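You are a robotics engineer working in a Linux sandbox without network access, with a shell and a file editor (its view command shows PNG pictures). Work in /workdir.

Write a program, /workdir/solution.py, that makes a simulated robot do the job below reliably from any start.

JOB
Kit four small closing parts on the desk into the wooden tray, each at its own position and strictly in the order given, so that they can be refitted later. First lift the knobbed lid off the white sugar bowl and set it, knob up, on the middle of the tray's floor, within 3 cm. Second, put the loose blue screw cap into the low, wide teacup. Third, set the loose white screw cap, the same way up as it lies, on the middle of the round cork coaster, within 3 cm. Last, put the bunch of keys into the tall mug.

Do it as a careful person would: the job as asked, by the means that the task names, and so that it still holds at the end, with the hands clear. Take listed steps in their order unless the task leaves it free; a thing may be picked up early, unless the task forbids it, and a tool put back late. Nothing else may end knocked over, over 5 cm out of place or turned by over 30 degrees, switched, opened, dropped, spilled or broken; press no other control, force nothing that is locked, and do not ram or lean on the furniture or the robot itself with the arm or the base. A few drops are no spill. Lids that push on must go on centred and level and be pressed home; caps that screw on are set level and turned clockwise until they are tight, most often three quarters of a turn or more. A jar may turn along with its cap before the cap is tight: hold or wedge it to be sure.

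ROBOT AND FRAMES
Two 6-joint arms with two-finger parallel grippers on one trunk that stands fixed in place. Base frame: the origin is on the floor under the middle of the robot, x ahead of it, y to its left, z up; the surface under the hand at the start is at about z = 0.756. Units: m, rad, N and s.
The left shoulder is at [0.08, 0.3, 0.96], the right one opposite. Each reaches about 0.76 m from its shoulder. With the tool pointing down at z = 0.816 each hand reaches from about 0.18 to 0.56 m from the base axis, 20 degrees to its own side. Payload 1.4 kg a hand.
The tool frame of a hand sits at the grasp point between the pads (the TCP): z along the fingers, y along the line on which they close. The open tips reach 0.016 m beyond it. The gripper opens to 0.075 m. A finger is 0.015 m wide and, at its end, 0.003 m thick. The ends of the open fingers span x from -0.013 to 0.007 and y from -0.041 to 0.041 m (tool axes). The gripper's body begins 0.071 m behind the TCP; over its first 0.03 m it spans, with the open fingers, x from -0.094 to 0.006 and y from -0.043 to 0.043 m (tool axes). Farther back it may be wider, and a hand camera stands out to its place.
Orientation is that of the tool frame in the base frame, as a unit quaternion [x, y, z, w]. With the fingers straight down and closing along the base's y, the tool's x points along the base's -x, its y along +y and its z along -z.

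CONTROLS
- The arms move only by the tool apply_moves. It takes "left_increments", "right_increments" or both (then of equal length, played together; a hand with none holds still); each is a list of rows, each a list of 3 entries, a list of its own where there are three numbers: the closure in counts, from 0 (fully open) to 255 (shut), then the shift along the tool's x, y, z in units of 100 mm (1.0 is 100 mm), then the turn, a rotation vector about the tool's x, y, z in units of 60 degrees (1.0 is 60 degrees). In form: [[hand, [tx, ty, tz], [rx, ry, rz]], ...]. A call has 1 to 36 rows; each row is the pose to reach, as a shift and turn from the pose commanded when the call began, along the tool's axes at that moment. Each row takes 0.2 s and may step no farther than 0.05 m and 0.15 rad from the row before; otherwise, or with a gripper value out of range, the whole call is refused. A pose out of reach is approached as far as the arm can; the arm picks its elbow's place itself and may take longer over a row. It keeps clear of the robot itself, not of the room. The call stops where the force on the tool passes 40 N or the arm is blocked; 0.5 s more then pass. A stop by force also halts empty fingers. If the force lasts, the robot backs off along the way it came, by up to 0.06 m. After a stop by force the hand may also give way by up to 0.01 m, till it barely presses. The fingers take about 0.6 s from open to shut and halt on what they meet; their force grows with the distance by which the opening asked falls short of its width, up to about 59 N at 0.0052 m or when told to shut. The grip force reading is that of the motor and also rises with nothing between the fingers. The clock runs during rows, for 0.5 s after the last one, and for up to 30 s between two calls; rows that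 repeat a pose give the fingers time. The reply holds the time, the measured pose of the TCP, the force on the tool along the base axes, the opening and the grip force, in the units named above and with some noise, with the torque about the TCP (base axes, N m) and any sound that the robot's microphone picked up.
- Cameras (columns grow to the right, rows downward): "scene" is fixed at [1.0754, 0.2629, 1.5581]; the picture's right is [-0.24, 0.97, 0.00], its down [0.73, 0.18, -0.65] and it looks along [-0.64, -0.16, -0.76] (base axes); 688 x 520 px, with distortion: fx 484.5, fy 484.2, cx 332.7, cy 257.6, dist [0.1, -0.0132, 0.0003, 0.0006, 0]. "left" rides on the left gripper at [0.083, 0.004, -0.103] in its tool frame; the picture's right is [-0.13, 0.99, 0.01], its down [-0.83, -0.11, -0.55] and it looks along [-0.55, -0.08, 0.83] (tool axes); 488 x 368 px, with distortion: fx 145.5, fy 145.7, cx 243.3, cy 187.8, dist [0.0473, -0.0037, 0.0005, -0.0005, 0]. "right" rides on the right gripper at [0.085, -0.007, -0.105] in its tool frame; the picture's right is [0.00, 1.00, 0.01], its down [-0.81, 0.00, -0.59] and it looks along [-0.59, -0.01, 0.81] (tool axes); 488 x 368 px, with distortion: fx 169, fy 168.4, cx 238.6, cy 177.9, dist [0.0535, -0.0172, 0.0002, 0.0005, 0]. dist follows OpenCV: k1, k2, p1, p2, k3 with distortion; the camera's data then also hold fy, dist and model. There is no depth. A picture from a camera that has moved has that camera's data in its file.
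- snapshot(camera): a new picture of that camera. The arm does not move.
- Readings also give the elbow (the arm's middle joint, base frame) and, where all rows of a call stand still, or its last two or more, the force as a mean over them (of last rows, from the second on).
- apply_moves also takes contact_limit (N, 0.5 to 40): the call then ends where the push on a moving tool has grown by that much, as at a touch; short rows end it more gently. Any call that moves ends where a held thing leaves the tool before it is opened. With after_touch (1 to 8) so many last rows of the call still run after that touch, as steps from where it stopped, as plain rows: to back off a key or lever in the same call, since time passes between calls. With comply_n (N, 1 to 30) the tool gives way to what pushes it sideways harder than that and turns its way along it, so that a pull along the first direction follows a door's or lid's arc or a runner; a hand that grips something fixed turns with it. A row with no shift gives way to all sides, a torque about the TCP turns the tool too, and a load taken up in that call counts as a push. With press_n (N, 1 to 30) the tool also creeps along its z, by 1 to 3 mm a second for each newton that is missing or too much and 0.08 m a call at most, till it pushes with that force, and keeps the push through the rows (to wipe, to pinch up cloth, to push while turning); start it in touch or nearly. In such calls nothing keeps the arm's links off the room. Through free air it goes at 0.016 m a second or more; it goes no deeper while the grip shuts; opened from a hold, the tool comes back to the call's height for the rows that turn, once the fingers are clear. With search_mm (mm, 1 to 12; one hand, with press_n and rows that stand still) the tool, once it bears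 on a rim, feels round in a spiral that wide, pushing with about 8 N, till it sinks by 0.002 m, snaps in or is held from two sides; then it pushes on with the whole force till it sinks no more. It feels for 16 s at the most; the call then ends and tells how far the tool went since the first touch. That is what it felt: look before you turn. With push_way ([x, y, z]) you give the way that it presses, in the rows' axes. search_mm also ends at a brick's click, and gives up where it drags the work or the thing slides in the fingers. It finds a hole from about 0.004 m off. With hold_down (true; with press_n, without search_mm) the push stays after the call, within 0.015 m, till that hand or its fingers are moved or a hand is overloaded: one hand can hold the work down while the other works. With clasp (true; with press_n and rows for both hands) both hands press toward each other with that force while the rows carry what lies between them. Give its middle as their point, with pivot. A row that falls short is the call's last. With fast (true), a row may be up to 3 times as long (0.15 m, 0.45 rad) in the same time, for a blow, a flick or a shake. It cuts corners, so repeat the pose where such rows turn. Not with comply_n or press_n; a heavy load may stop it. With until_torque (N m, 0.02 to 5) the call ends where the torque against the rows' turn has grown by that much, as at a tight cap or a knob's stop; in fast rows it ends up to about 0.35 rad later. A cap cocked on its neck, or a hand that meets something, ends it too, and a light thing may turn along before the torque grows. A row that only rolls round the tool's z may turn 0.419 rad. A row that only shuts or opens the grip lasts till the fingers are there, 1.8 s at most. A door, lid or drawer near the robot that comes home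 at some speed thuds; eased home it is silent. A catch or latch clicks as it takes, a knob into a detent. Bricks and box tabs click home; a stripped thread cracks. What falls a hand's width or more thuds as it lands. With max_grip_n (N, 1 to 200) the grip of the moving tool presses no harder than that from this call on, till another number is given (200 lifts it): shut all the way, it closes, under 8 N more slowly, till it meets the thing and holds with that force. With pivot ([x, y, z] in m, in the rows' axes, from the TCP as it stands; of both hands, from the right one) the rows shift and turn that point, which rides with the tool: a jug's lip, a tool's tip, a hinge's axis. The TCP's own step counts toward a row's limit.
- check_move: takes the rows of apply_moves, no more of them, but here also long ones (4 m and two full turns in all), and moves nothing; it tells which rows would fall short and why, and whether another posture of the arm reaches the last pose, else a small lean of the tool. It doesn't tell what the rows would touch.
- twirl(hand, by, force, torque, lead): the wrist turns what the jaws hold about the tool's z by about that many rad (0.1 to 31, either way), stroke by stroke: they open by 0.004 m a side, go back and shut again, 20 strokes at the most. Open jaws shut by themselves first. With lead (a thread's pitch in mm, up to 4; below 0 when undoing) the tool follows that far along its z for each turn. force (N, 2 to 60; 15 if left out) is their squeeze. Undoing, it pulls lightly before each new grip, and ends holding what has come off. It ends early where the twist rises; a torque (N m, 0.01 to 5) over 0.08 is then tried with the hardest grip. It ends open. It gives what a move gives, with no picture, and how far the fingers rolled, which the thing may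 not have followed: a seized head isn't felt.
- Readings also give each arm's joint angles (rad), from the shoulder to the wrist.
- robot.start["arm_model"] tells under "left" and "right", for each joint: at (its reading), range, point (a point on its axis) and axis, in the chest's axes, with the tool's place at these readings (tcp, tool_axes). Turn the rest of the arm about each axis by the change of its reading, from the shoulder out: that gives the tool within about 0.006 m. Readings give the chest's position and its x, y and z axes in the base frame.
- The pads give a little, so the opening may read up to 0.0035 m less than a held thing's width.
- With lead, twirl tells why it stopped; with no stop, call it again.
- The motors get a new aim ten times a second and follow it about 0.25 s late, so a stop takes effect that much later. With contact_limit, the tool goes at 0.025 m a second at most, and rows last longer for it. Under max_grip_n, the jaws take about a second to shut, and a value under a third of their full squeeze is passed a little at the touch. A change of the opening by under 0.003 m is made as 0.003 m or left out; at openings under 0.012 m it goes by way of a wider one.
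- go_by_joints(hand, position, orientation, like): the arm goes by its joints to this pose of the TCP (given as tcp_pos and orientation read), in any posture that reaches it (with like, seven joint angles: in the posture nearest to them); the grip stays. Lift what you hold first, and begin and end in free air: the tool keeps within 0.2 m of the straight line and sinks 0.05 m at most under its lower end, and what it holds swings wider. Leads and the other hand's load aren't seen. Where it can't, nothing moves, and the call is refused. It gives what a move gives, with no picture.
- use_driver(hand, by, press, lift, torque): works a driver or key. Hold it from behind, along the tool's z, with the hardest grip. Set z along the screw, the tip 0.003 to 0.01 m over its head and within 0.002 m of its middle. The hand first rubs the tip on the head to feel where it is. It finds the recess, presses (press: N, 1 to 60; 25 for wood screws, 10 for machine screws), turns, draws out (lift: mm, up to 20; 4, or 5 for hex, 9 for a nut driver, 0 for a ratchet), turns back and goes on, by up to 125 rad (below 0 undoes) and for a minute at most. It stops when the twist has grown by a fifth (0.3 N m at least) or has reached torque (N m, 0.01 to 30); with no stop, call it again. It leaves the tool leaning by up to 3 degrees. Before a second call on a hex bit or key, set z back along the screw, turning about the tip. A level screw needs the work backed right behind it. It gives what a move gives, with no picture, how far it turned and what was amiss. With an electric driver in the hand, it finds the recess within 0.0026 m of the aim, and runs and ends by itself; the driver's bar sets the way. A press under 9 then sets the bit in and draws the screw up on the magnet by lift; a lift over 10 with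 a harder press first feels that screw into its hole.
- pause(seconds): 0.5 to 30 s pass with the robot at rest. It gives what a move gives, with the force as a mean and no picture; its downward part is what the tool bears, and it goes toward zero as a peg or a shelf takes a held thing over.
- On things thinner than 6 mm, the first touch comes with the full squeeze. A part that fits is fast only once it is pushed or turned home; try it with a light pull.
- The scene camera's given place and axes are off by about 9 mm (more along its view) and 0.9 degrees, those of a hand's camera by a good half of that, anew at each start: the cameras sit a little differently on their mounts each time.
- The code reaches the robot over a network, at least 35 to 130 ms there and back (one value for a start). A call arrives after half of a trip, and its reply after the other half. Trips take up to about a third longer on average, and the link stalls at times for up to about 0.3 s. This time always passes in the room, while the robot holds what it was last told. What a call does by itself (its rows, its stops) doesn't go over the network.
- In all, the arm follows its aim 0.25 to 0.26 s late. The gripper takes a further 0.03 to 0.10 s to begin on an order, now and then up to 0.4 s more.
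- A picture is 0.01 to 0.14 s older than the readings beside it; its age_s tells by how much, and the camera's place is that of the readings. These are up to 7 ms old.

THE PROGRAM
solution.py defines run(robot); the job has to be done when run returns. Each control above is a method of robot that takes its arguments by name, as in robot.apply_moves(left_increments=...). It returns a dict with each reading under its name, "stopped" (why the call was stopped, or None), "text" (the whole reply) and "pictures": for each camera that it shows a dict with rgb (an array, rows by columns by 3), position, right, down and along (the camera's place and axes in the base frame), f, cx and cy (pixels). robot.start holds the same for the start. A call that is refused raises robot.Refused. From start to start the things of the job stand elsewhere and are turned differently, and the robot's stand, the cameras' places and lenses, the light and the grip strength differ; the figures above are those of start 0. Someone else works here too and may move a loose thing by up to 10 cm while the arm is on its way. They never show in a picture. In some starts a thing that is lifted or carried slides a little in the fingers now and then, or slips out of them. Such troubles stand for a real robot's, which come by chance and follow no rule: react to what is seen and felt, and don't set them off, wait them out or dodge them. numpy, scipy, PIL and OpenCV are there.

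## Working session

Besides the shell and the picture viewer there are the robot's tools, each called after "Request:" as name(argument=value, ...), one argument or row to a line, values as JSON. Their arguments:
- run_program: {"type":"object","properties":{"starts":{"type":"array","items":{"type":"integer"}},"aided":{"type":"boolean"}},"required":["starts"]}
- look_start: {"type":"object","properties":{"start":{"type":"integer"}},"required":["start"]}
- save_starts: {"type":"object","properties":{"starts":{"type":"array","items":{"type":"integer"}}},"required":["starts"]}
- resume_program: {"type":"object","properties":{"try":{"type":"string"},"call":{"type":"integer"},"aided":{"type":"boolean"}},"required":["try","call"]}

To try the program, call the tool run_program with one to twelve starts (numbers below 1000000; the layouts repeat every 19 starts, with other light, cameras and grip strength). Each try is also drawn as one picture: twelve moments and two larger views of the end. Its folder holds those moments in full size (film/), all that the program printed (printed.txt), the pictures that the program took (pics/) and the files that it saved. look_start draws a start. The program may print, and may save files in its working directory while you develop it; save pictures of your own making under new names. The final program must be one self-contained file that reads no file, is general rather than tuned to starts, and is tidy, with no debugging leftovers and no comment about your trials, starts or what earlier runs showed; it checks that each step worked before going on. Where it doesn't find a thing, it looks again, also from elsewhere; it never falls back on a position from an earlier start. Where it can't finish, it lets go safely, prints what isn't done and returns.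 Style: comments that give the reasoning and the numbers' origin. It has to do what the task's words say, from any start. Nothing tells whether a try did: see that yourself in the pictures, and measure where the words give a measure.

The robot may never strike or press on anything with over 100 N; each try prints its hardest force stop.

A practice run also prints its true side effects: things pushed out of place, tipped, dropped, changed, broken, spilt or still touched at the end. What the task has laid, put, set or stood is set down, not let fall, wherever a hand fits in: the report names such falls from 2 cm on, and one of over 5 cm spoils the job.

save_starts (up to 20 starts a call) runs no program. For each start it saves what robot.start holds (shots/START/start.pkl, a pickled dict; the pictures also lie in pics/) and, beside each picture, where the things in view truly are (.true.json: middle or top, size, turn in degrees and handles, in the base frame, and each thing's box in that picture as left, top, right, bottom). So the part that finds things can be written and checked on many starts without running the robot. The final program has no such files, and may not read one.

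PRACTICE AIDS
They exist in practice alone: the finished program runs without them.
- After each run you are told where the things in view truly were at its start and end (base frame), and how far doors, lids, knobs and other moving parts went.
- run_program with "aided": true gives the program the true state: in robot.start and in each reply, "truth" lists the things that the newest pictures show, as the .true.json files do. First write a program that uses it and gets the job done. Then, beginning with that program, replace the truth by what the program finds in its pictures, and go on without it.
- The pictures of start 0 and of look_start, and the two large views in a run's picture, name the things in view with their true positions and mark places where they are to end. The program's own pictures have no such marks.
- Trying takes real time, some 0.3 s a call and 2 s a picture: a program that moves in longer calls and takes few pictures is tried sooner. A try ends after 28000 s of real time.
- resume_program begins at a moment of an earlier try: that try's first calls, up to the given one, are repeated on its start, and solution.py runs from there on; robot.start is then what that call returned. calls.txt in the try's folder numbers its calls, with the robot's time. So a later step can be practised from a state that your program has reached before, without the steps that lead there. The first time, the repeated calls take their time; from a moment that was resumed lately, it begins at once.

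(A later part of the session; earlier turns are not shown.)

View /workdir/v/sc0.png

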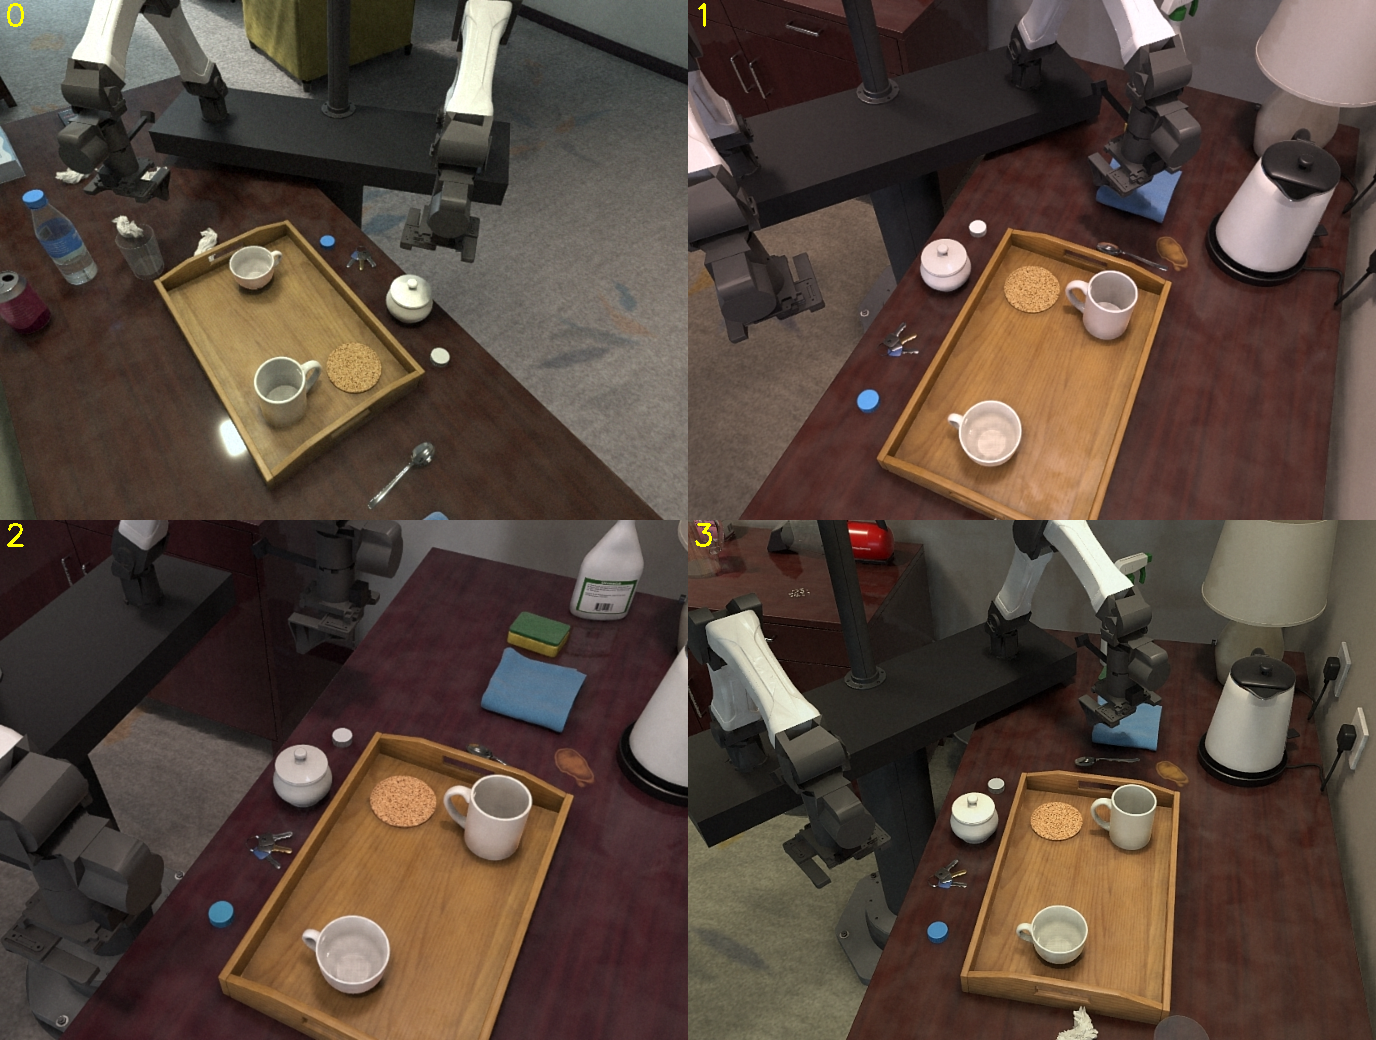

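View /workdir/v/sc4.png

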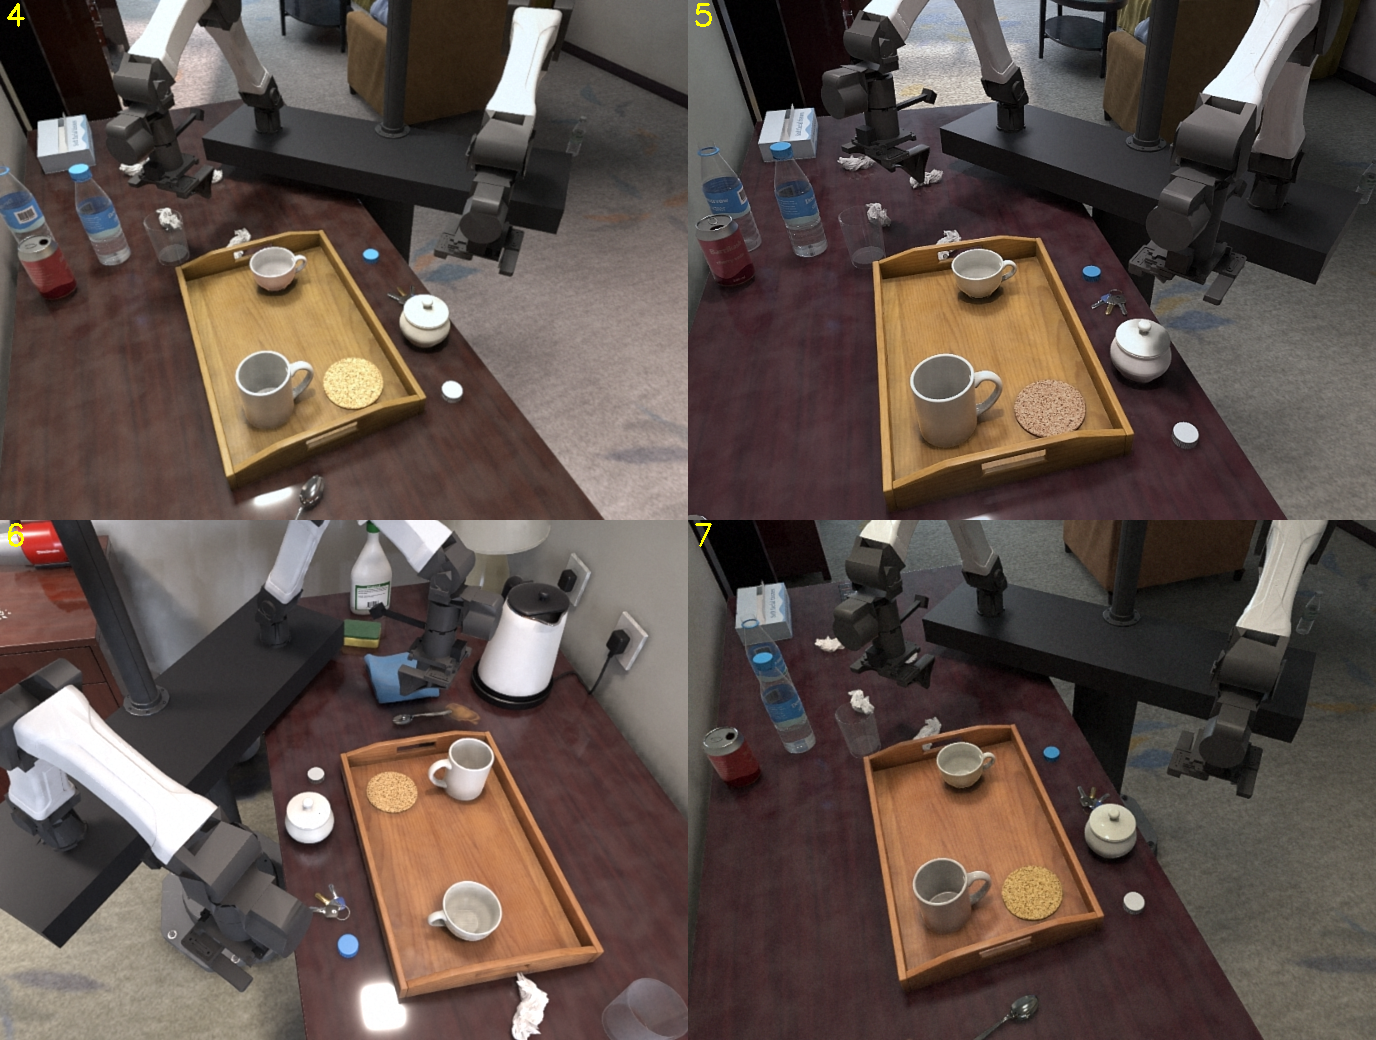

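View /workdir/v/sc8.png

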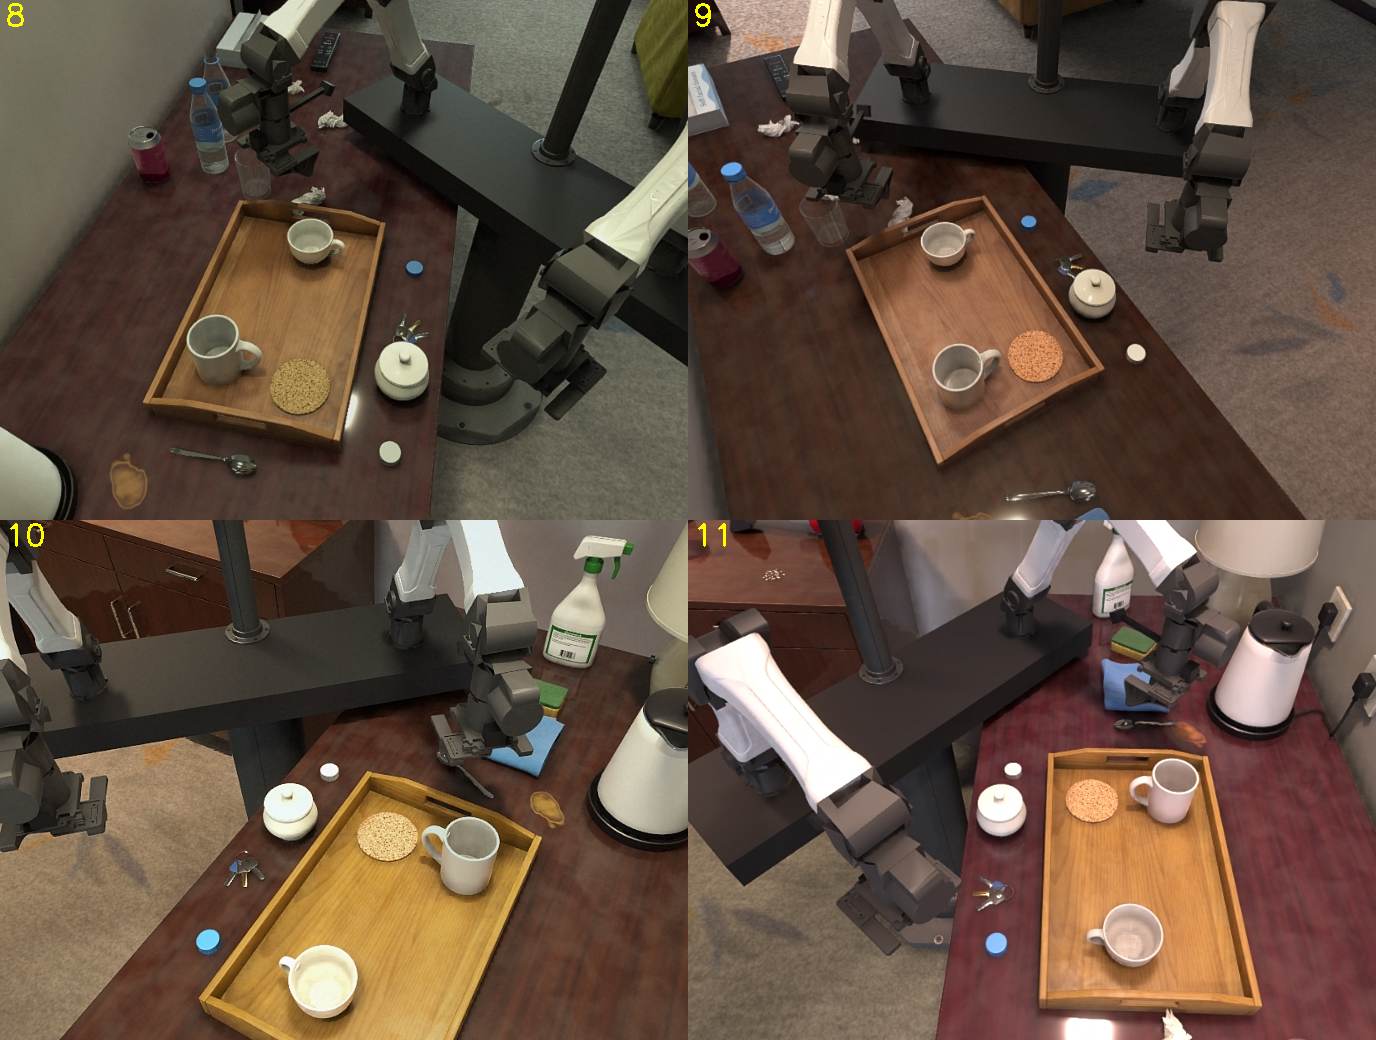

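View /workdir/v/sc12.png

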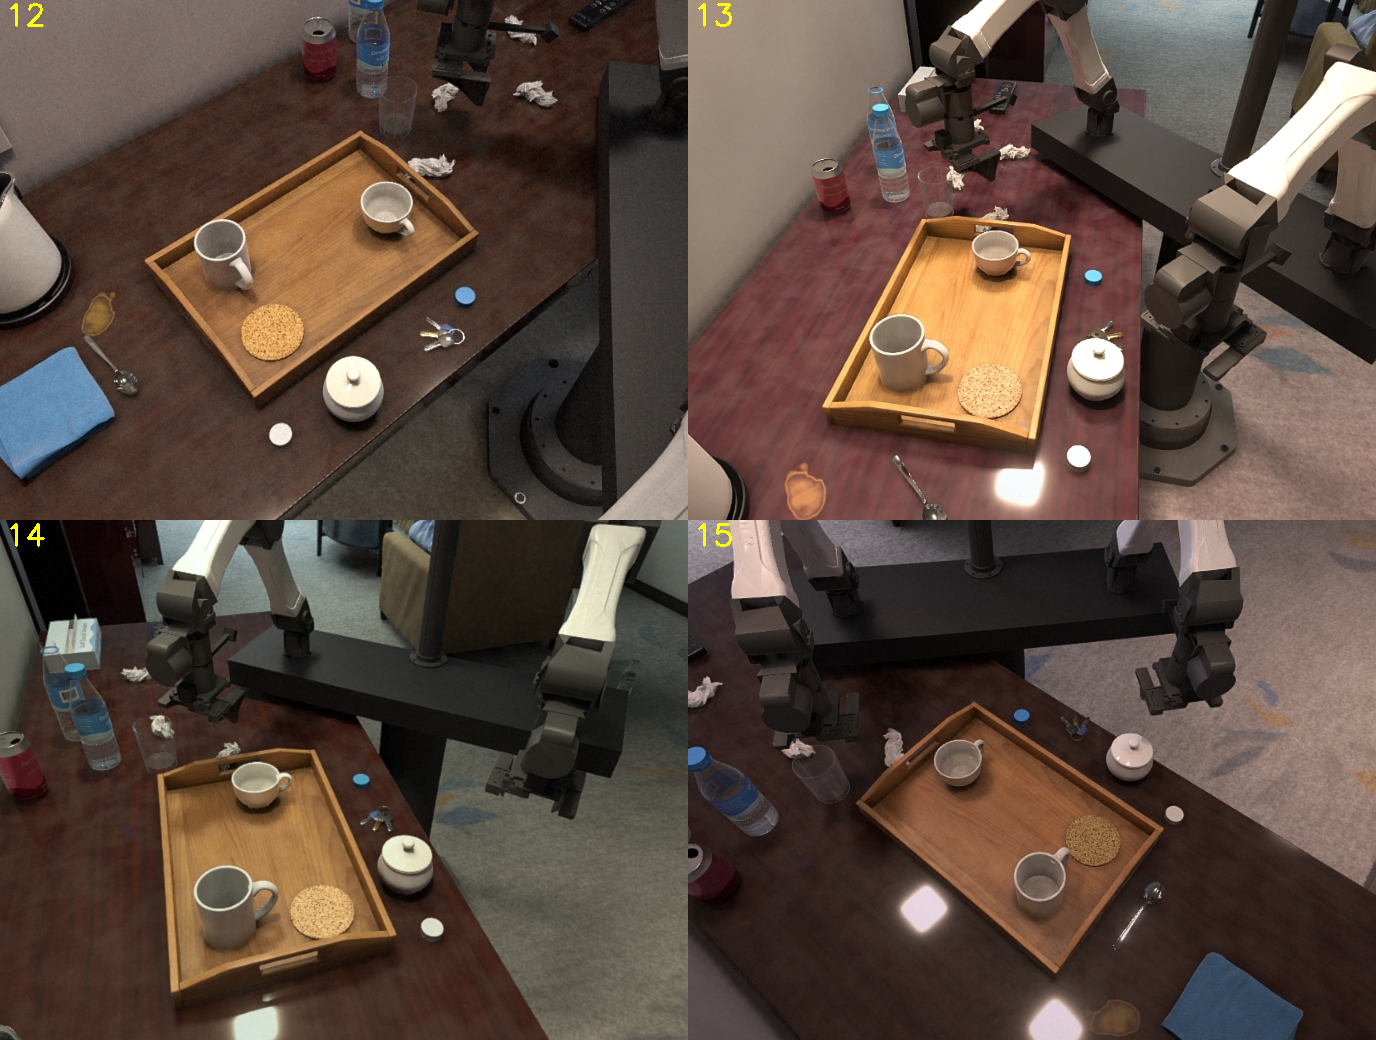

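View /workdir/v/sc16.png

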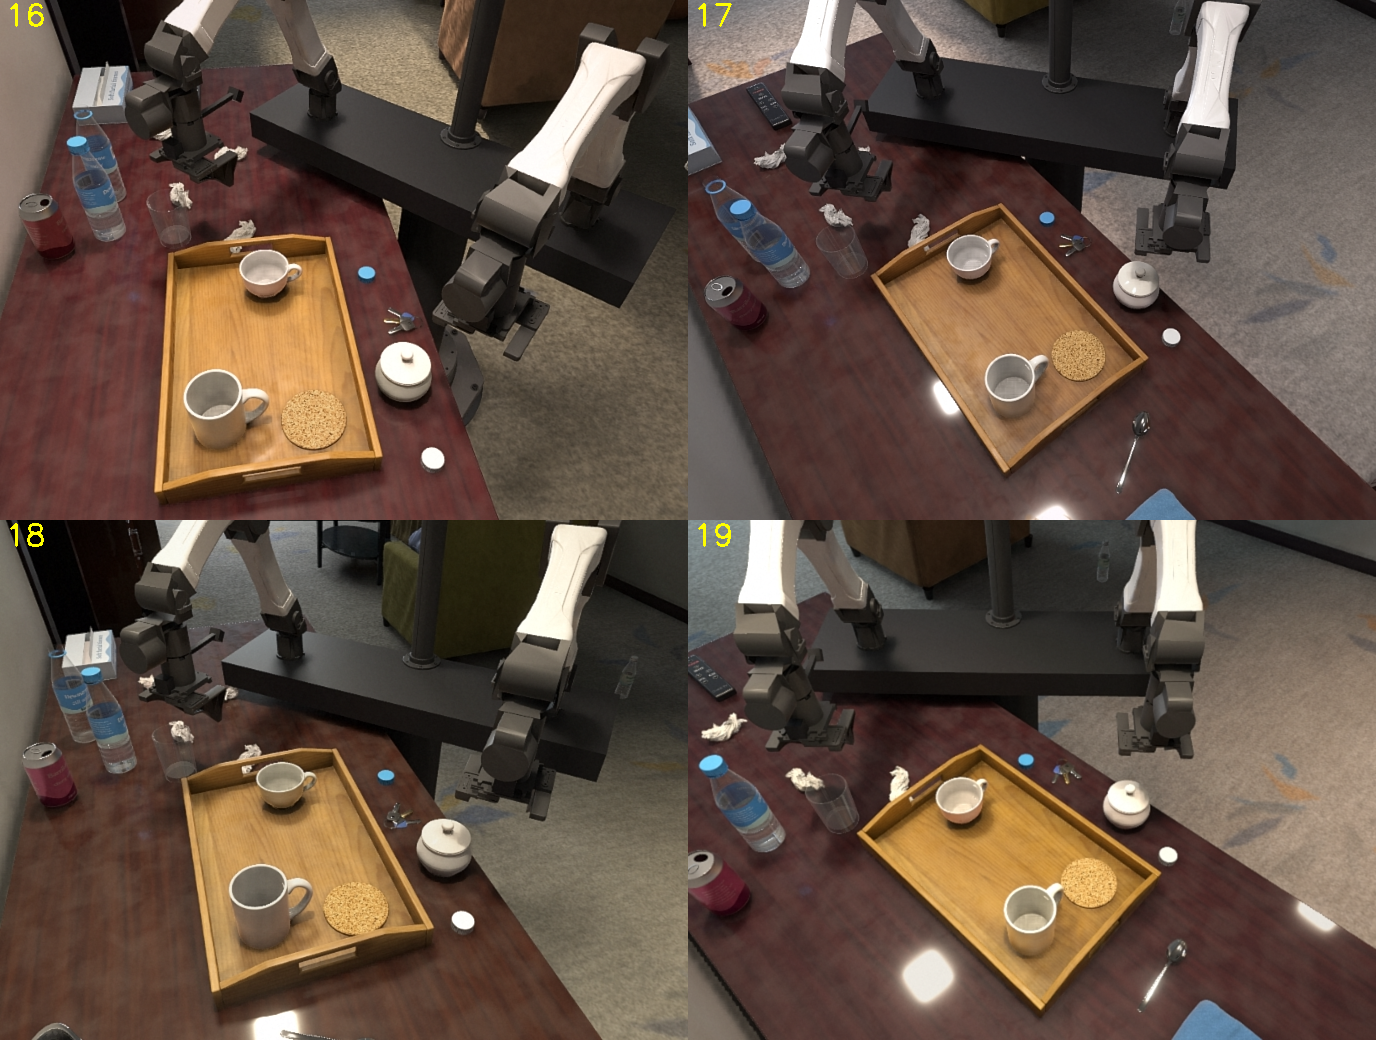

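```bash
cd /workdir; cat > tab.py <<'E'
import json,pickle,sys,numpy as np
def truth(i):
    T={}
    for c in ['scene','left','right']:
        try: L=json.load(open(f'shots/{i}/pics/000_{c}.true.json'))['things']
        except: continue
        for t in L:
            T[(t['name'],tuple(t['centre']))]=t
    return list(T.values())
if __name__=='__main__':
  for i in range(20):
    d=pickle.load(open(f'shots/{i}/start.pkl','rb'))
    p=d['pictures']
    print(i,'cam',p['scene']['position'],p['scene']['f'],'L',d['left_tcp_pos'],p['left']['f'],'R',d['right_tcp_pos'],p['right']['f'])
    s=''
    for t in sorted(truth(i),key=lambda t:t['name']):
        if t['name'] in ('sugar bowl lid','wooden tray','bottle cap','teacup','coaster','bunch of keys','mug') and t['centre'][2]<0.9:
            s+=f"   {t['name'][-4:]} {t['centre'][:2]} {[int(x*1000) for x in t['size']]} y{t['yaw']:.0f} t{t['tilt']} z{t['foot_top_z'][0]}"
    print(s)
E
python3 tab.py
```

```text
0 cam [1.0754 0.2629 1.5581] 484.5 L [0.3965, 0.2998, 0.8851] 145.5 R [0.3963, -0.3025, 0.8844] 169.0
    cap [0.34, 0.068] [33, 33, 14] y143 t0 z0.756    cap [0.573, 0.34] [33, 33, 14] y136 t0 z0.756   keys [0.362, 0.151] [70, 64, 7] y9 t0 z0.756   ster [0.634, 0.192] [100, 100, 6] y138 t0 z0.765   mug [0.718, 0.103] [116, 78, 95] y138 t0 z0.765    lid [0.479, 0.268] [78, 78, 36] y44 t0 z0.814   acup [0.477, -0.043] [112, 86, 62] y138 t0 z0.765   tray [0.593, 0.041] [460, 310, 62] y-132 t0 z0.756
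1 cam [ 0.9674 -0.2015  1.6019] 553.5 L [0.3993, 0.3018, 0.8857] 147.1 R [0.3969, -0.3008, 0.8845] 177.5
    cap [0.569, -0.243] [33, 33, 14] y-139 t0 z0.768    cap [0.328, 0.055] [33, 33, 14] y-136 t0 z0.768   keys [0.491, -0.17] [70, 64, 7] y89 t0 z0.768   ster [0.502, 0.081] [100, 100, 6] y-140 t0 z0.777   mug [0.602, 0.151] [116, 78, 95] y-140 t0 z0.777    lid [0.405, -0.042] [78, 78, 36] y37 t0 z0.826   acup [0.71, -0.111] [112, 86, 62] y-140 t0 z0.777   tray [0.645, 0.017] [460, 310, 62] y-50 t0 z0.768
2 cam [ 0.8456 -0.5185  1.5793] 689.4 L [0.3979, 0.3011, 0.8855] 145.6 R [0.3977, -0.2987, 0.8845] 177.1
    cap [0.49, -0.156] [33, 33, 14] y174 t0 z0.758    cap [0.495, 0.211] [33, 33, 14] y178 t0 z0.758   keys [0.491, -0.031] [70, 64, 7] y8 t0 z0.758   ster [0.638, 0.122] [100, 100, 6] y179 t0 z0.767   mug [0.76, 0.11] [116, 78, 95] y179 t0 z0.767    lid [0.49, 0.083] [78, 78, 36] y1 t0 z0.816   acup [0.672, -0.159] [112, 86, 62] y179 t0 z0.767   tray [0.706, -0.019] [460, 310, 62] y-91 t0 z0.758
3 cam [ 1.1856 -0.5183  1.7493] 696.3 L [0.3976, 0.2994, 0.8854] 128.7 R [0.397, -0.2995, 0.8843] 156.6
    cap [0.559, -0.215] [33, 33, 14] y-136 t0 z0.768    cap [0.338, 0.066] [33, 33, 14] y-141 t0 z0.768   keys [0.469, -0.138] [70, 64, 7] y70 t0 z0.768   ster [0.493, 0.094] [100, 100, 6] y-140 t0 z0.777   mug [0.592, 0.166] [116, 78, 95] y-140 t0 z0.777    lid [0.41, -0.036] [78, 78, 36] y164 t0 z0.826   acup [0.704, -0.094] [112, 86, 62] y-140 t0 z0.777   tray [0.637, 0.033] [460, 310, 62] y-50 t0 z0.768
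4 cam [1.1141 0.3294 1.471 ] 512.9 L [0.3976, 0.2999, 0.8862] 160.7 R [0.3986, -0.2971, 0.8846] 196.5
    cap [0.329, 0.076] [33, 33, 14] y131 t0 z0.75    cap [0.603, 0.314] [33, 33, 14] y129 t0 z0.75   keys [0.419, 0.184] [70, 64, 7] y-134 t0 z0.75   ster [0.648, 0.158] [100, 100, 6] y134 t0 z0.759   mug [0.726, 0.063] [116, 78, 95] y134 t0 z0.759    lid [0.498, 0.238] [78, 78, 36] y-140 t0 z0.808   acup [0.474, -0.064] [112, 86, 62] y134 t0 z0.759   tray [0.596, 0.01] [460, 310, 62] y-136 t0 z0.75
5 cam [1.0606 0.518  1.4171] 565.6 L [0.397, 0.3009, 0.8851] 176.6 R [0.3932, -0.2981, 0.8843] 177.1
    cap [0.325, 0.095] [33, 33, 14] y146 t0 z0.757    cap [0.554, 0.382] [33, 33, 14] y145 t0 z0.757   keys [0.367, 0.165] [70, 64, 7] y13 t0 z0.757   ster [0.628, 0.214] [100, 100, 6] y141 t0 z0.766   mug [0.716, 0.129] [116, 78, 95] y141 t0 z0.766    lid [0.479, 0.273] [78, 78, 36] y176 t0 z0.815   acup [0.48, -0.027] [112, 86, 62] y141 t0 z0.766   tray [0.594, 0.061] [460, 310, 62] y-129 t0 z0.757
6 cam [ 0.6957 -0.4823  1.6029] 518.0 L [0.3966, 0.3007, 0.8857] 154.9 R [0.3981, -0.3013, 0.8848] 167.1
    cap [0.539, -0.205] [33, 33, 14] y-144 t0 z0.764    cap [0.31, 0.065] [33, 33, 14] y-134 t0 z0.764   keys [0.48, -0.158] [70, 64, 7] y171 t0 z0.764   ster [0.462, 0.101] [100, 100, 6] y-139 t0 z0.773   mug [0.561, 0.174] [116, 78, 95] y-139 t0 z0.773    lid [0.368, -0.048] [78, 78, 36] y104 t0 z0.822   acup [0.676, -0.085] [112, 86, 62] y-139 t0 z0.773   tray [0.607, 0.042] [460, 310, 62] y-49 t0 z0.764
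7 cam [1.0853 0.2946 1.5526] 534.0 L [0.3975, 0.3028, 0.8849] 160.2 R [0.3965, -0.3038, 0.8844] 153.7
    cap [0.369, 0.001] [33, 33, 14] y129 t0 z0.759    cap [0.625, 0.258] [33, 33, 14] y133 t0 z0.759   keys [0.448, 0.118] [70, 64, 7] y-171 t0 z0.759   ster [0.68, 0.103] [100, 100, 6] y134 t0 z0.768   mug [0.757, 0.007] [116, 78, 95] y134 t0 z0.768    lid [0.529, 0.182] [78, 78, 36] y134 t0 z0.817   acup [0.503, -0.118] [112, 86, 62] y134 t0 z0.768   tray [0.627, -0.045] [460, 310, 62] y-136 t0 z0.759
8 cam [0.8944 0.4159 1.6011] 554.7 L [0.3968, 0.3031, 0.8852] 177.0 R [0.3979, -0.2993, 0.8846] 170.9
    cap [0.335, -0.012] [33, 33, 14] y123 t0 z0.753    cap [0.623, 0.219] [33, 33, 14] y132 t0 z0.753   keys [0.447, 0.082] [70, 64, 7] y-176 t0 z0.753   ster [0.661, 0.045] [100, 100, 6] y128 t0 z0.762   mug [0.729, -0.057] [116, 78, 95] y128 t0 z0.762    lid [0.526, 0.143] [78, 78, 36] y36 t0 z0.811   acup [0.464, -0.158] [112, 86, 62] y128 t0 z0.762   tray [0.594, -0.097] [460, 310, 62] y-142 t0 z0.753
9 cam [1.0229 0.1086 1.6143] 498.9 L [0.3991, 0.2991, 0.8849] 170.5 R [0.3933, -0.2999, 0.8842] 164.5
    cap [0.328, 0.014] [33, 33, 14] y127 t0 z0.757    cap [0.6, 0.253] [33, 33, 14] y126 t0 z0.757   keys [0.423, 0.111] [70, 64, 7] y90 t0 z0.757   ster [0.636, 0.073] [100, 100, 6] y128 t0 z0.766   mug [0.704, -0.029] [116, 78, 95] y128 t0 z0.766    lid [0.507, 0.164] [78, 78, 36] y178 t0 z0.815   acup [0.44, -0.13] [112, 86, 62] y128 t0 z0.766   tray [0.57, -0.068] [460, 310, 62] y-142 t0 z0.757
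10 cam [ 1.0413 -0.031   1.5747] 621.9 L [0.3975, 0.2972, 0.8844] 183.6 R [0.396, -0.2991, 0.8837] 164.0
    cap [0.572, -0.147] [33, 33, 14] y-133 t0 z0.752    cap [0.285, 0.092] [33, 33, 14] y-134 t0 z0.752   keys [0.455, -0.083] [70, 64, 7] y-7 t0 z0.752   ster [0.456, 0.152] [100, 100, 6] y-133 t0 z0.761   mug [0.546, 0.235] [116, 78, 95] y-133 t0 z0.761    lid [0.388, 0.005] [78, 78, 36] y71 t0 z0.81   acup [0.688, -0.009] [112, 86, 62] y-133 t0 z0.761   tray [0.607, 0.109] [460, 310, 62] y-43 t0 z0.752
11 cam [ 0.8152 -0.4111  1.5993] 535.7 L [0.3983, 0.2972, 0.8857] 148.0 R [0.3977, -0.2998, 0.8841] 193.2
    cap [0.524, -0.22] [33, 33, 14] y-141 t0 z0.765    cap [0.291, 0.044] [33, 33, 14] y-133 t0 z0.765   keys [0.454, -0.163] [70, 64, 7] y-136 t0 z0.765   ster [0.454, 0.092] [100, 100, 6] y-138 t0 z0.774   mug [0.552, 0.166] [116, 78, 95] y-138 t0 z0.774    lid [0.362, -0.054] [78, 78, 36] y4 t0 z0.823   acup [0.669, -0.092] [112, 86, 62] y-138 t0 z0.774   tray [0.599, 0.034] [460, 310, 62] y-48 t0 z0.765
12 cam [0.4382 0.7065 1.766 ] 710.3 L [0.2582, 0.5974, 0.8869] 156.6 R [0.3932, -0.2977, 0.8842] 180.6
    cap [0.37, 0.09] [33, 33, 14] y143 t0 z0.769    cap [0.609, 0.373] [33, 33, 14] y136 t0 z0.769   keys [0.398, 0.165] [70, 64, 7] y3 t0 z0.769   ster [0.662, 0.215] [100, 100, 6] y140 t0 z0.778   mug [0.75, 0.129] [116, 78, 95] y140 t0 z0.778    lid [0.517, 0.297] [78, 78, 36] y-49 t0 z0.827   acup [0.513, -0.025] [112, 86, 62] y140 t0 z0.778   tray [0.627, 0.062] [460, 310, 62] y-130 t0 z0.769
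13 cam [0.9358 0.5539 1.4875] 555.2 L [0.3988, 0.2986, 0.8855] 155.0 R [0.3979, -0.3009, 0.8847] 177.8
    cap [0.357, 0.013] [33, 33, 14] y138 t0 z0.769    cap [0.627, 0.275] [33, 33, 14] y138 t0 z0.769   keys [0.443, 0.133] [70, 64, 7] y156 t0 z0.769   ster [0.663, 0.11] [100, 100, 6] y133 t0 z0.778   mug [0.739, 0.014] [116, 78, 95] y133 t0 z0.778    lid [0.522, 0.194] [78, 78, 36] y159 t0 z0.827   acup [0.484, -0.109] [112, 86, 62] y133 t0 z0.778   tray [0.609, -0.037] [460, 310, 62] y-137 t0 z0.769
14 cam [1.1551 0.2733 1.4713] 546.6 L [0.3968, 0.3009, 0.8848] 151.2 R [0.3991, -0.2993, 0.8847] 146.8
    cap [0.354, -0.006] [33, 33, 14] y135 t0 z0.767    cap [0.633, 0.222] [33, 33, 14] y125 t0 z0.767   keys [0.434, 0.065] [70, 64, 7] y0 t0 z0.767   ster [0.676, 0.06] [100, 100, 6] y131 t0 z0.776   mug [0.748, -0.039] [116, 78, 95] y131 t0 z0.776    lid [0.556, 0.151] [78, 78, 36] y123 t0 z0.825   acup [0.489, -0.151] [112, 86, 62] y131 t0 z0.776   tray [0.616, -0.084] [460, 310, 62] y-139 t0 z0.767
15 cam [ 1.0074 -0.0183  1.6337] 509.2 L [0.3979, 0.303, 0.8839] 161.8 R [0.3938, -0.3034, 0.8842] 164.5
    cap [0.329, 0.041] [33, 33, 14] y131 t0 z0.754    cap [0.601, 0.294] [33, 33, 14] y127 t0 z0.754   keys [0.369, 0.151] [70, 64, 7] y173 t0 z0.754   ster [0.633, 0.133] [100, 100, 6] y133 t0 z0.763   mug [0.708, 0.036] [116, 78, 95] y133 t0 z0.763    lid [0.484, 0.233] [78, 78, 36] y26 t0 z0.812   acup [0.453, -0.085] [112, 86, 62] y133 t0 z0.763   tray [0.577, -0.014] [460, 310, 62] y-137 t0 z0.754
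16 cam [0.9859 0.4121 1.5414] 559.2 L [0.3989, 0.2996, 0.8852] 168.0 R [0.3965, -0.2998, 0.8846] 132.0
    cap [0.337, 0.026] [33, 33, 14] y139 t0 z0.751    cap [0.584, 0.316] [33, 33, 14] y134 t0 z0.751   keys [0.389, 0.143] [70, 64, 7] y-58 t0 z0.751   ster [0.642, 0.141] [100, 100, 6] y137 t0 z0.76   mug [0.724, 0.05] [116, 78, 95] y137 t0 z0.76    lid [0.503, 0.211] [78, 78, 36] y-97 t0 z0.809   acup [0.478, -0.09] [112, 86, 62] y137 t0 z0.76   tray [0.597, -0.009] [460, 310, 62] y-133 t0 z0.751
17 cam [1.008  0.2236 1.638 ] 497.9 L [0.3976, 0.3027, 0.8853] 178.3 R [0.3971, -0.2978, 0.8844] 171.1
    cap [0.32, 0.053] [33, 33, 14] y140 t0 z0.765    cap [0.549, 0.348] [33, 33, 14] y142 t0 z0.765   keys [0.369, 0.128] [70, 64, 7] y-69 t0 z0.765   ster [0.626, 0.184] [100, 100, 6] y141 t0 z0.774   mug [0.714, 0.099] [116, 78, 95] y141 t0 z0.774    lid [0.47, 0.268] [78, 78, 36] y17 t0 z0.823   acup [0.478, -0.056] [112, 86, 62] y141 t0 z0.774   tray [0.591, 0.032] [460, 310, 62] y-129 t0 z0.765
18 cam [1.0946 0.3776 1.4452] 541.5 L [0.3976, 0.3013, 0.8851] 166.0 R [0.3965, -0.2995, 0.8842] 186.5
    cap [0.3, 0.062] [33, 33, 14] y129 t0 z0.764    cap [0.57, 0.303] [33, 33, 14] y132 t0 z0.764   keys [0.395, 0.13] [70, 64, 7] y155 t0 z0.764   ster [0.622, 0.151] [100, 100, 6] y135 t0 z0.773   mug [0.701, 0.058] [116, 78, 95] y135 t0 z0.773    lid [0.466, 0.236] [78, 78, 36] y-60 t0 z0.822   acup [0.45, -0.073] [112, 86, 62] y135 t0 z0.773   tray [0.572, 0.003] [460, 310, 62] y-135 t0 z0.764
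19 cam [1.0856 0.1236 1.5797] 517.4 L [0.3967, 0.2996, 0.8847] 160.2 R [0.396, -0.2998, 0.8842] 158.0
    cap [0.34, 0.068] [33, 33, 14] y143 t0 z0.756    cap [0.573, 0.34] [33, 33, 14] y136 t0 z0.756   keys [0.362, 0.151] [70, 64, 7] y9 t0 z0.756   ster [0.634, 0.192] [100, 100, 6] y138 t0 z0.765   mug [0.718, 0.103] [116, 78, 95] y138 t0 z0.765    lid [0.479, 0.268] [78, 78, 36] y44 t0 z0.814   acup [0.477, -0.043] [112, 86, 62] y138 t0 z0.765   tray [0.593, 0.041] [460, 310, 62] y-132 t0 z0.756
```

```bash
cd /workdir; python3 -c "
import cv2,numpy as np
ims=[]
for i in [0,1,2,5,12,19]:
    c='right' if i in (1,2,3,6,10,11) else 'left'
    im=cv2.imread(f'shots/{i}/pics/000_{c}.png'); cv2.putText(im,str(i)+c,(5,25),0,1,(0,255,255),2); ims.append(im)
cv2.imwrite('v/h.png',np.vstack([np.hstack(ims[:3]),np.hstack(ims[3:])]))
"
```

```text
(no output)
```

View /workdir/v/h.png

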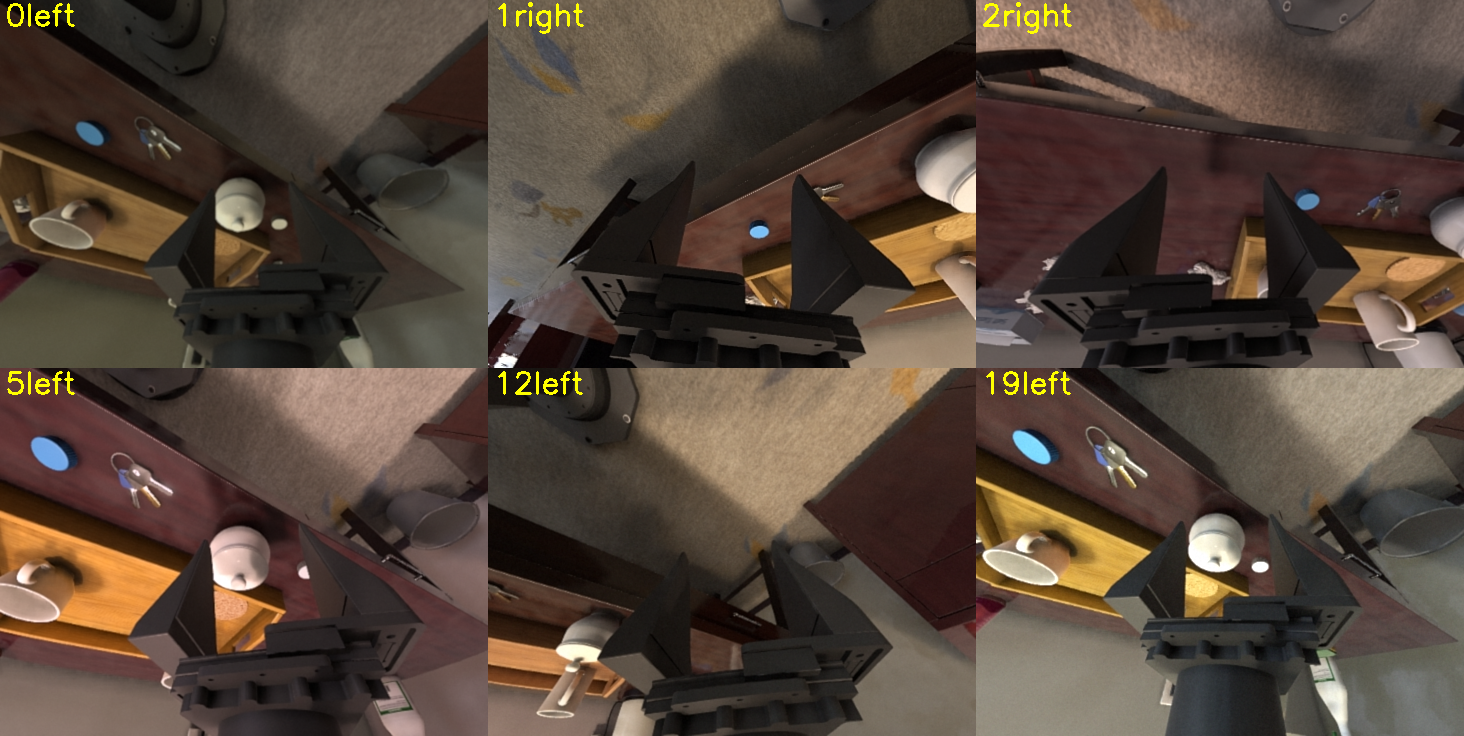

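```bash
cd /workdir; cat > solution.py <<'E'
import numpy as np, pickle, os, time, sys
from scipy.spatial.transform import Rotation as Ro
def run(robot):
    print(os.getcwd(), os.path.exists('/workdir/tab.py'), os.cpu_count(), sys.version)
    print([a for a in dir(robot) if not a.startswith('_')])
    def show(n,r):
        print('==',n,{k:(v if k not in('pictures','truth','text') else (list(v) if k=='pictures' else len(v))) for k,v in r.items()})
        print(r['text'][:1500])
    r=robot.apply_moves(left_increments=[[0,[0,0,-0.3*k],[0,0,0]] for k in range(1,4)]); show('up',r)
    r=robot.snapshot(camera='left'); show('snap',r)
    print(r.get('truth'))
    r=robot.check_move(left_increments=[[0,[-k*0.5,0,0],[0,0,0]] for k in range(1,5)]); show('check',r)
    R=Ro.from_euler('z',-0.4)*Ro.from_euler('y',-0.6)*Ro.from_quat([0,1,0,0])
    r=robot.go_by_joints(hand='left',position=[0.55,0.1,0.97],orientation=R.as_quat().tolist()); show('go',r)
    r=robot.pause(seconds=1); show('pause',r)
    r=robot.apply_moves(left_increments=[[255,[0,0,0],[0,0,0]]]); show('shut',r)
E
```

```text
(no output)
```

Request:
run_program(
  starts=[0],
  aided=true,
)

```text
start 0: the program ran to its end; ended at 5 s after 6 calls; force stops 0; side effects: none; picture: runs/002_start0/film.png
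truly, at the start (base frame, m): sugar bowl lid middle [0.479, 0.268, 0.832], turned 44.0 degrees; wooden tray middle [0.593, 0.041, 0.787], turned -132.0 degrees; bottle cap middle [0.34, 0.068, 0.763], turned 143.0 degrees; teacup middle [0.477, -0.043, 0.796], turned 138.0 degrees; bottle cap middle [0.573, 0.34, 0.763], turned 136.0 degrees; coaster middle [0.634, 0.192, 0.768], turned 138.0 degrees; bunch of keys middle [0.362, 0.151, 0.759], turned 9.0 degrees; mug middle [0.718, 0.103, 0.812], turned 138.0 degrees; sugar bowl middle [0.479, 0.268, 0.788], turned 150.0 degrees; used glass middle [0.499, -0.287, 0.806], turned 170.0 degrees; crumpled tissue middle [0.409, -0.382, 0.767]; crumpled tissue middle [0.427, -0.183, 0.769]; leftover water bottle middle [0.544, -0.415, 0.862], turned -120.0 degrees; bottle cap middle [0.544, -0.415, 0.965], turned -120.0 degrees; crumpled tissue middle [0.232, -0.417, 0.767]; empty drink can middle [0.673, -0.431, 0.818], turned -94.0 degrees
truly, at the end (base frame, m): sugar bowl lid middle [0.479, 0.268, 0.832], turned 44.0 degrees; wooden tray middle [0.593, 0.041, 0.787], turned -132.0 degrees; bottle cap middle [0.34, 0.068, 0.763], turned 143.0 degrees; teacup middle [0.477, -0.043, 0.796], turned 138.0 degrees; bottle cap middle [0.573, 0.34, 0.763], turned 136.0 degrees; coaster middle [0.634, 0.192, 0.768], turned 138.0 degrees; bunch of keys middle [0.362, 0.151, 0.759], turned 9.0 degrees; mug middle [0.718, 0.103, 0.812], turned 138.0 degrees; used glass middle [0.499, -0.287, 0.806], turned 170.0 degrees; crumpled tissue middle [0.409, -0.382, 0.767]; crumpled tissue middle [0.427, -0.183, 0.769]; leftover water bottle middle [0.544, -0.415, 0.862], turned -120.0 degrees; bottle cap middle [0.544, -0.415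, 0.965], turned -120.0 degrees; crumpled tissue middle [0.232, -0.417, 0.767]; sugar bowl middle [0.479, 0.268, 0.788], turned 150.0 degrees; empty drink can middle [0.673, -0.431, 0.818], turned -94.0 degrees
left_finger_gap: 0.075
left_grip_force: 0.1
left_joint angles: [0.393, 0.641, 0.0, 1.07, 0.826, 1.564, -0.01]
left_elbow: [0.2241, 0.2319, 1.172]
right_tcp_pos: [0.3962, -0.3028, 0.8846]
right_orientation: [-0.001, 1.0, -0.003, -0.001]
right_contact_force: [1.1, -1.1, 0.4]
right_mean force: [0.42, 0.09, 0.0]
right_wrist_torque: [-0.01, 0.02, 0.04]
right_finger_gap: 0.075
right_grip_force: 0.1
right_joint angles: [-0.005, 0.468, 0.0, 1.63, 1.047, 1.578, -0.005]
right_elbow: [0.1989, -0.301, 1.196]
chest position: [0.0002, 0.0, 0.9599]
chest axes: [[1.0, 0.0, 0.0], [0.0, 1.0, 0.0], [0.0, 0.0, 1.0]]
== shut {'stopped': None, 'text': 880, 'time_s': 5.1, 'left_tcp_pos': [0.5498, 0.099, 0.9738], 'left_orientation': [0.19, 0.935, -0.06, 0.292], 'left_contact_force': [-2.5, 1.2, -0.6], 'left_mean force': [-1.79, 0.24, -0.14], 'left_wrist_torque': [-0.01, 0.0, -0.05], 'left_finger_gap': 0.0, 'left_grip_force': 45.3, 'left_joint angles': [0.387, 0.641, 0.0, 1.073, 0.822, 1.562, -0.01], 'left_elbow': [0.2239, 0.233, 1.1721], 'right_tcp_pos': [0.3964, -0.3026, 0.8846], 'right_orientation': [-0.001, 1.0, -0.003, -0.001], 'right_contact_force': [0.1, 0.0, 0.0], 'right_mean force': [-0.03, 0.04, -0.16], 'right_wrist_torque': [0.01, 0.03, -0.02], 'right_finger_gap': 0.075, 'right_grip_force': 0.1, 'right_joint angles': [-0.003, 0.468, 0.0, 1.63, 1.047, 1.578, -0.005], 'right_elbow': [0.1989, -0.301, 1.196], "left joints allow a turn about the tool's z of": [2.094, -2.094], 'chest position': [0.0002, 0.0, 0.9599], 'chest axes': [[1.0, 0.0, 0.0], [0.0, 1.0, 0.0], [0.0, 0.0, 1.0]],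 'truth': 16, 'pictures': []}
time_s: 5.1
left_tcp_pos: [0.5498, 0.099, 0.9738]
left_orientation: [0.19, 0.935, -0.06, 0.292]
left_contact_force: [-2.5, 1.2, -0.6]
left_mean force: [-1.79, 0.24, -0.14]
left_wrist_torque: [-0.01, 0.0, -0.05]
left_finger_gap: 0.0
left_grip_force: 45.3
left_joint angles: [0.387, 0.641, 0.0, 1.073, 0.822, 1.562, -0.01]
left_elbow: [0.2239, 0.233, 1.1721]
right_tcp_pos: [0.3964, -0.3026, 0.8846]
right_orientation: [-0.001, 1.0, -0.003, -0.001]
right_contact_force: [0.1, 0.0, 0.0]
right_mean force: [-0.03, 0.04, -0.16]
right_wrist_torque: [0.01, 0.03, -0.02]
right_finger_gap: 0.075
right_grip_force: 0.1
right_joint angles: [-0.003, 0.468, 0.0, 1.63, 1.047, 1.578, -0.005]
right_elbow: [0.1989, -0.301, 1.196]
left joints allow a turn about the tool's z of: [2.094, -2.094]
chest position: [0.0002, 0.0, 0.9599]
chest axes: [[1.0, 0.0, 0.0], [0.0, 1.0, 0.0], [0.0, 0.0, 1.0]]
```

```bash
cd /workdir; ls -R runs/002_start0 | head -40; cat runs/002_start0/calls.txt | cut -c1-300; grep -v '^right_\|^chest\|^left_' runs/002_start0/printed.txt | sed "s/'right_tcp_pos.*'chest axes'//" | cut -c1-900
```

```text
runs/002_start0:
calls.txt
film
film.png
pics
printed.txt
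solution.py

runs/002_start0/film:
00_0s.png
01_0s.png
02_0s.png
03_5s.png
04_5s.png
05_5s.png
06_5s.png
07_5s.png
08_5s.png
09_5s.png
10_5s.png
11_5s.png

runs/002_start0/pics:
000_left.json
000_left.png
000_right.json
000_right.png
000_scene.json
000_scene.png
002_left.json
002_left.png
1 1.2 s apply_moves
2 1.2 s snapshot
3 1.3 s check_move
4 2.3 s go_by_joints
5 3.9 s pause
6 5.1 s apply_moves
/workdir/runs/002_start0 True 2 3.13.15 (main, Aug  5 2026, 12:25:43) [GCC 15.3.0]
['Refused', 'start']
== up {'stopped': None, 'text': 799, 'time_s': 1.2, 'left_tcp_pos': [0.3935, 0.2983, 0.9687], 'left_orientation': [0.006, 1.0, 0.003, -0.009], 'left_contact_force': [0.1, 0.2, -3.4], 'left_wrist_torque': [0.01, -0.08, -0.05], 'left_finger_gap': 0.075, 'left_grip_force': 0.0, 'left_joint angles': [0.009, 0.429, 0.0, 1.351, 1.381, 1.578, -0.003], 'left_elbow': [0.19, 0.299, 1.2], : [[1.0, 0.0, 0.0], [0.0, 1.0, 0.0], [0.0, 0.0, 1.0]], 'truth': 16, 'pictures': []}
time_s: 1.2
left joints allow a turn about the tool's z of: [2.094, -2.094]
== snap {'stopped': None, 'text': 5, 'taken': '', 'truth': 16, 'pictures': ['left']}
taken
[{'name': 'sugar bowl lid', 'centre': [0.479, 0.268, 0.832], 'size': [0.078, 0.078, 0.036], 'yaw': 44.0, 'tilt': 0, 'foot_top_z': [0.814, 0.85], 'handles': [[0.479, 0.268, 0.845]]}, {'name': 'wooden tray', 'centre': [0.593, 0.041, 0.787], 'size': [0.46, 0.31, 0.062], 'yaw': -132.0, 'tilt': 0, 'foot_top_z': [0.756, 0.818], 'handles': [[0.742, 0.209, 0.811], [0.444, -0.127, 0.811]]}, {'name': 'bottle cap', 'centre': [0.34, 0.068, 0.763], 'size': [0.033, 0.033, 0.014], 'yaw': 143.0, 'tilt': 0, 'foot_top_z': [0.756, 0.77]}, {'name': 'teacup', 'centre': [0.477, -0.043, 0.796], 'size': [0.112, 0.086, 0.062], 'yaw': 138.0, 'tilt': 0, 'foot_top_z': [0.765, 0.827],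 'handles': [[0.437, -0.008, 0.805]]}, {'name': 'bottle cap', 'centre': [0.573, 0.34, 0.763], 'size': [0.033, 0.033, 0.014], 'yaw': 136.0, 'tilt': 0, 'foot_top_z': [0.756, 0.77]}, {'name': 'coaster', 'centre': [0.634, 0.192, 0.768], 'si
== check {'stopped': None, 'text': 246, 'left hand would fall short': 'row 2, 3, 4 (row 2: joint 4 at its end (1 is at the shoulder); short by 0.042 m and 0.0 rad; no clear posture reaches the last pose from here; it does with the tool turned by [0.0, -0.524, 0.0] rad about the base axes)', 'truth': 16, 'pictures': []}
left hand would fall short: row 2, 3, 4 (row 2: joint 4 at its end (1 is at the shoulder); short by 0.042 m and 0.0 rad; no clear posture reaches the last pose from here; it does with the tool turned by [0.0, -0.524, 0.0] rad about the base axes)
== go {'stopped': None, 'text': 743, 'time_s': 2.3, 'left_tcp_pos': [0.5484, 0.0977, 0.9737], 'left_orientation': [0.191, 0.936, -0.058, 0.291], 'left_contact_force': [-10.2, 2.9, -3.3], 'left_wrist_torque': [-0.07, -0.04, -0.03], 'left_finger_gap': 0.075, 'left_grip_force': 0.0, 'left_joint angles': [0.393, 0.641, 0.0, 1.073, 0.826, 1.566, -0.01], 'left_elbow': [0.2241, 0.2319, 1.172], : [[1.0, 0.0, 0.0], [0.0, 1.0, 0.0], [0.0, 0.0, 1.0]], 'truth': 16, 'pictures': []}
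time_s: 2.3
== pause {'stopped': None, 'text': 815, 'time_s': 3.9, 'left_tcp_pos': [0.5488, 0.0971, 0.9746], 'left_orientation': [0.192, 0.935, -0.06, 0.292], 'left_contact_force': [-6.3, 1.7, -2.3], 'left_mean force': [-6.47, 1.81, -2.18], 'left_wrist_torque': [-0.07, -0.1, 0.0], 'left_finger_gap': 0.075, 'left_grip_force': 0.1, 'left_joint angles': [0.393, 0.641, 0.0, 1.07, 0.826, 1.564, -0.01], 'left_elbow': [0.2241, 0.2319, 1.172], : [[1.0, 0.0, 0.0], [0.0, 1.0, 0.0], [0.0, 0.0, 1.0]], 'truth': 16, 'pictures': []}
time_s: 3.9
== shut {'stopped': None, 'text': 880, 'time_s': 5.1, 'left_tcp_pos': [0.5498, 0.099, 0.9738], 'left_orientation': [0.19, 0.935, -0.06, 0.292], 'left_contact_force': [-2.5, 1.2, -0.6], 'left_mean force': [-1.79, 0.24, -0.14], 'left_wrist_torque': [-0.01, 0.0, -0.05], 'left_finger_gap': 0.0, 'left_grip_force': 45.3, 'left_joint angles': [0.387, 0.641, 0.0, 1.073, 0.822, 1.562, -0.01], 'left_elbow': [0.2239, 0.233, 1.1721], : [[1.0, 0.0, 0.0], [0.0, 1.0, 0.0], [0.0, 0.0, 1.0]], 'truth': 16, 'pictures': []}
time_s: 5.1
left joints allow a turn about the tool's z of: [2.094, -2.094]
```

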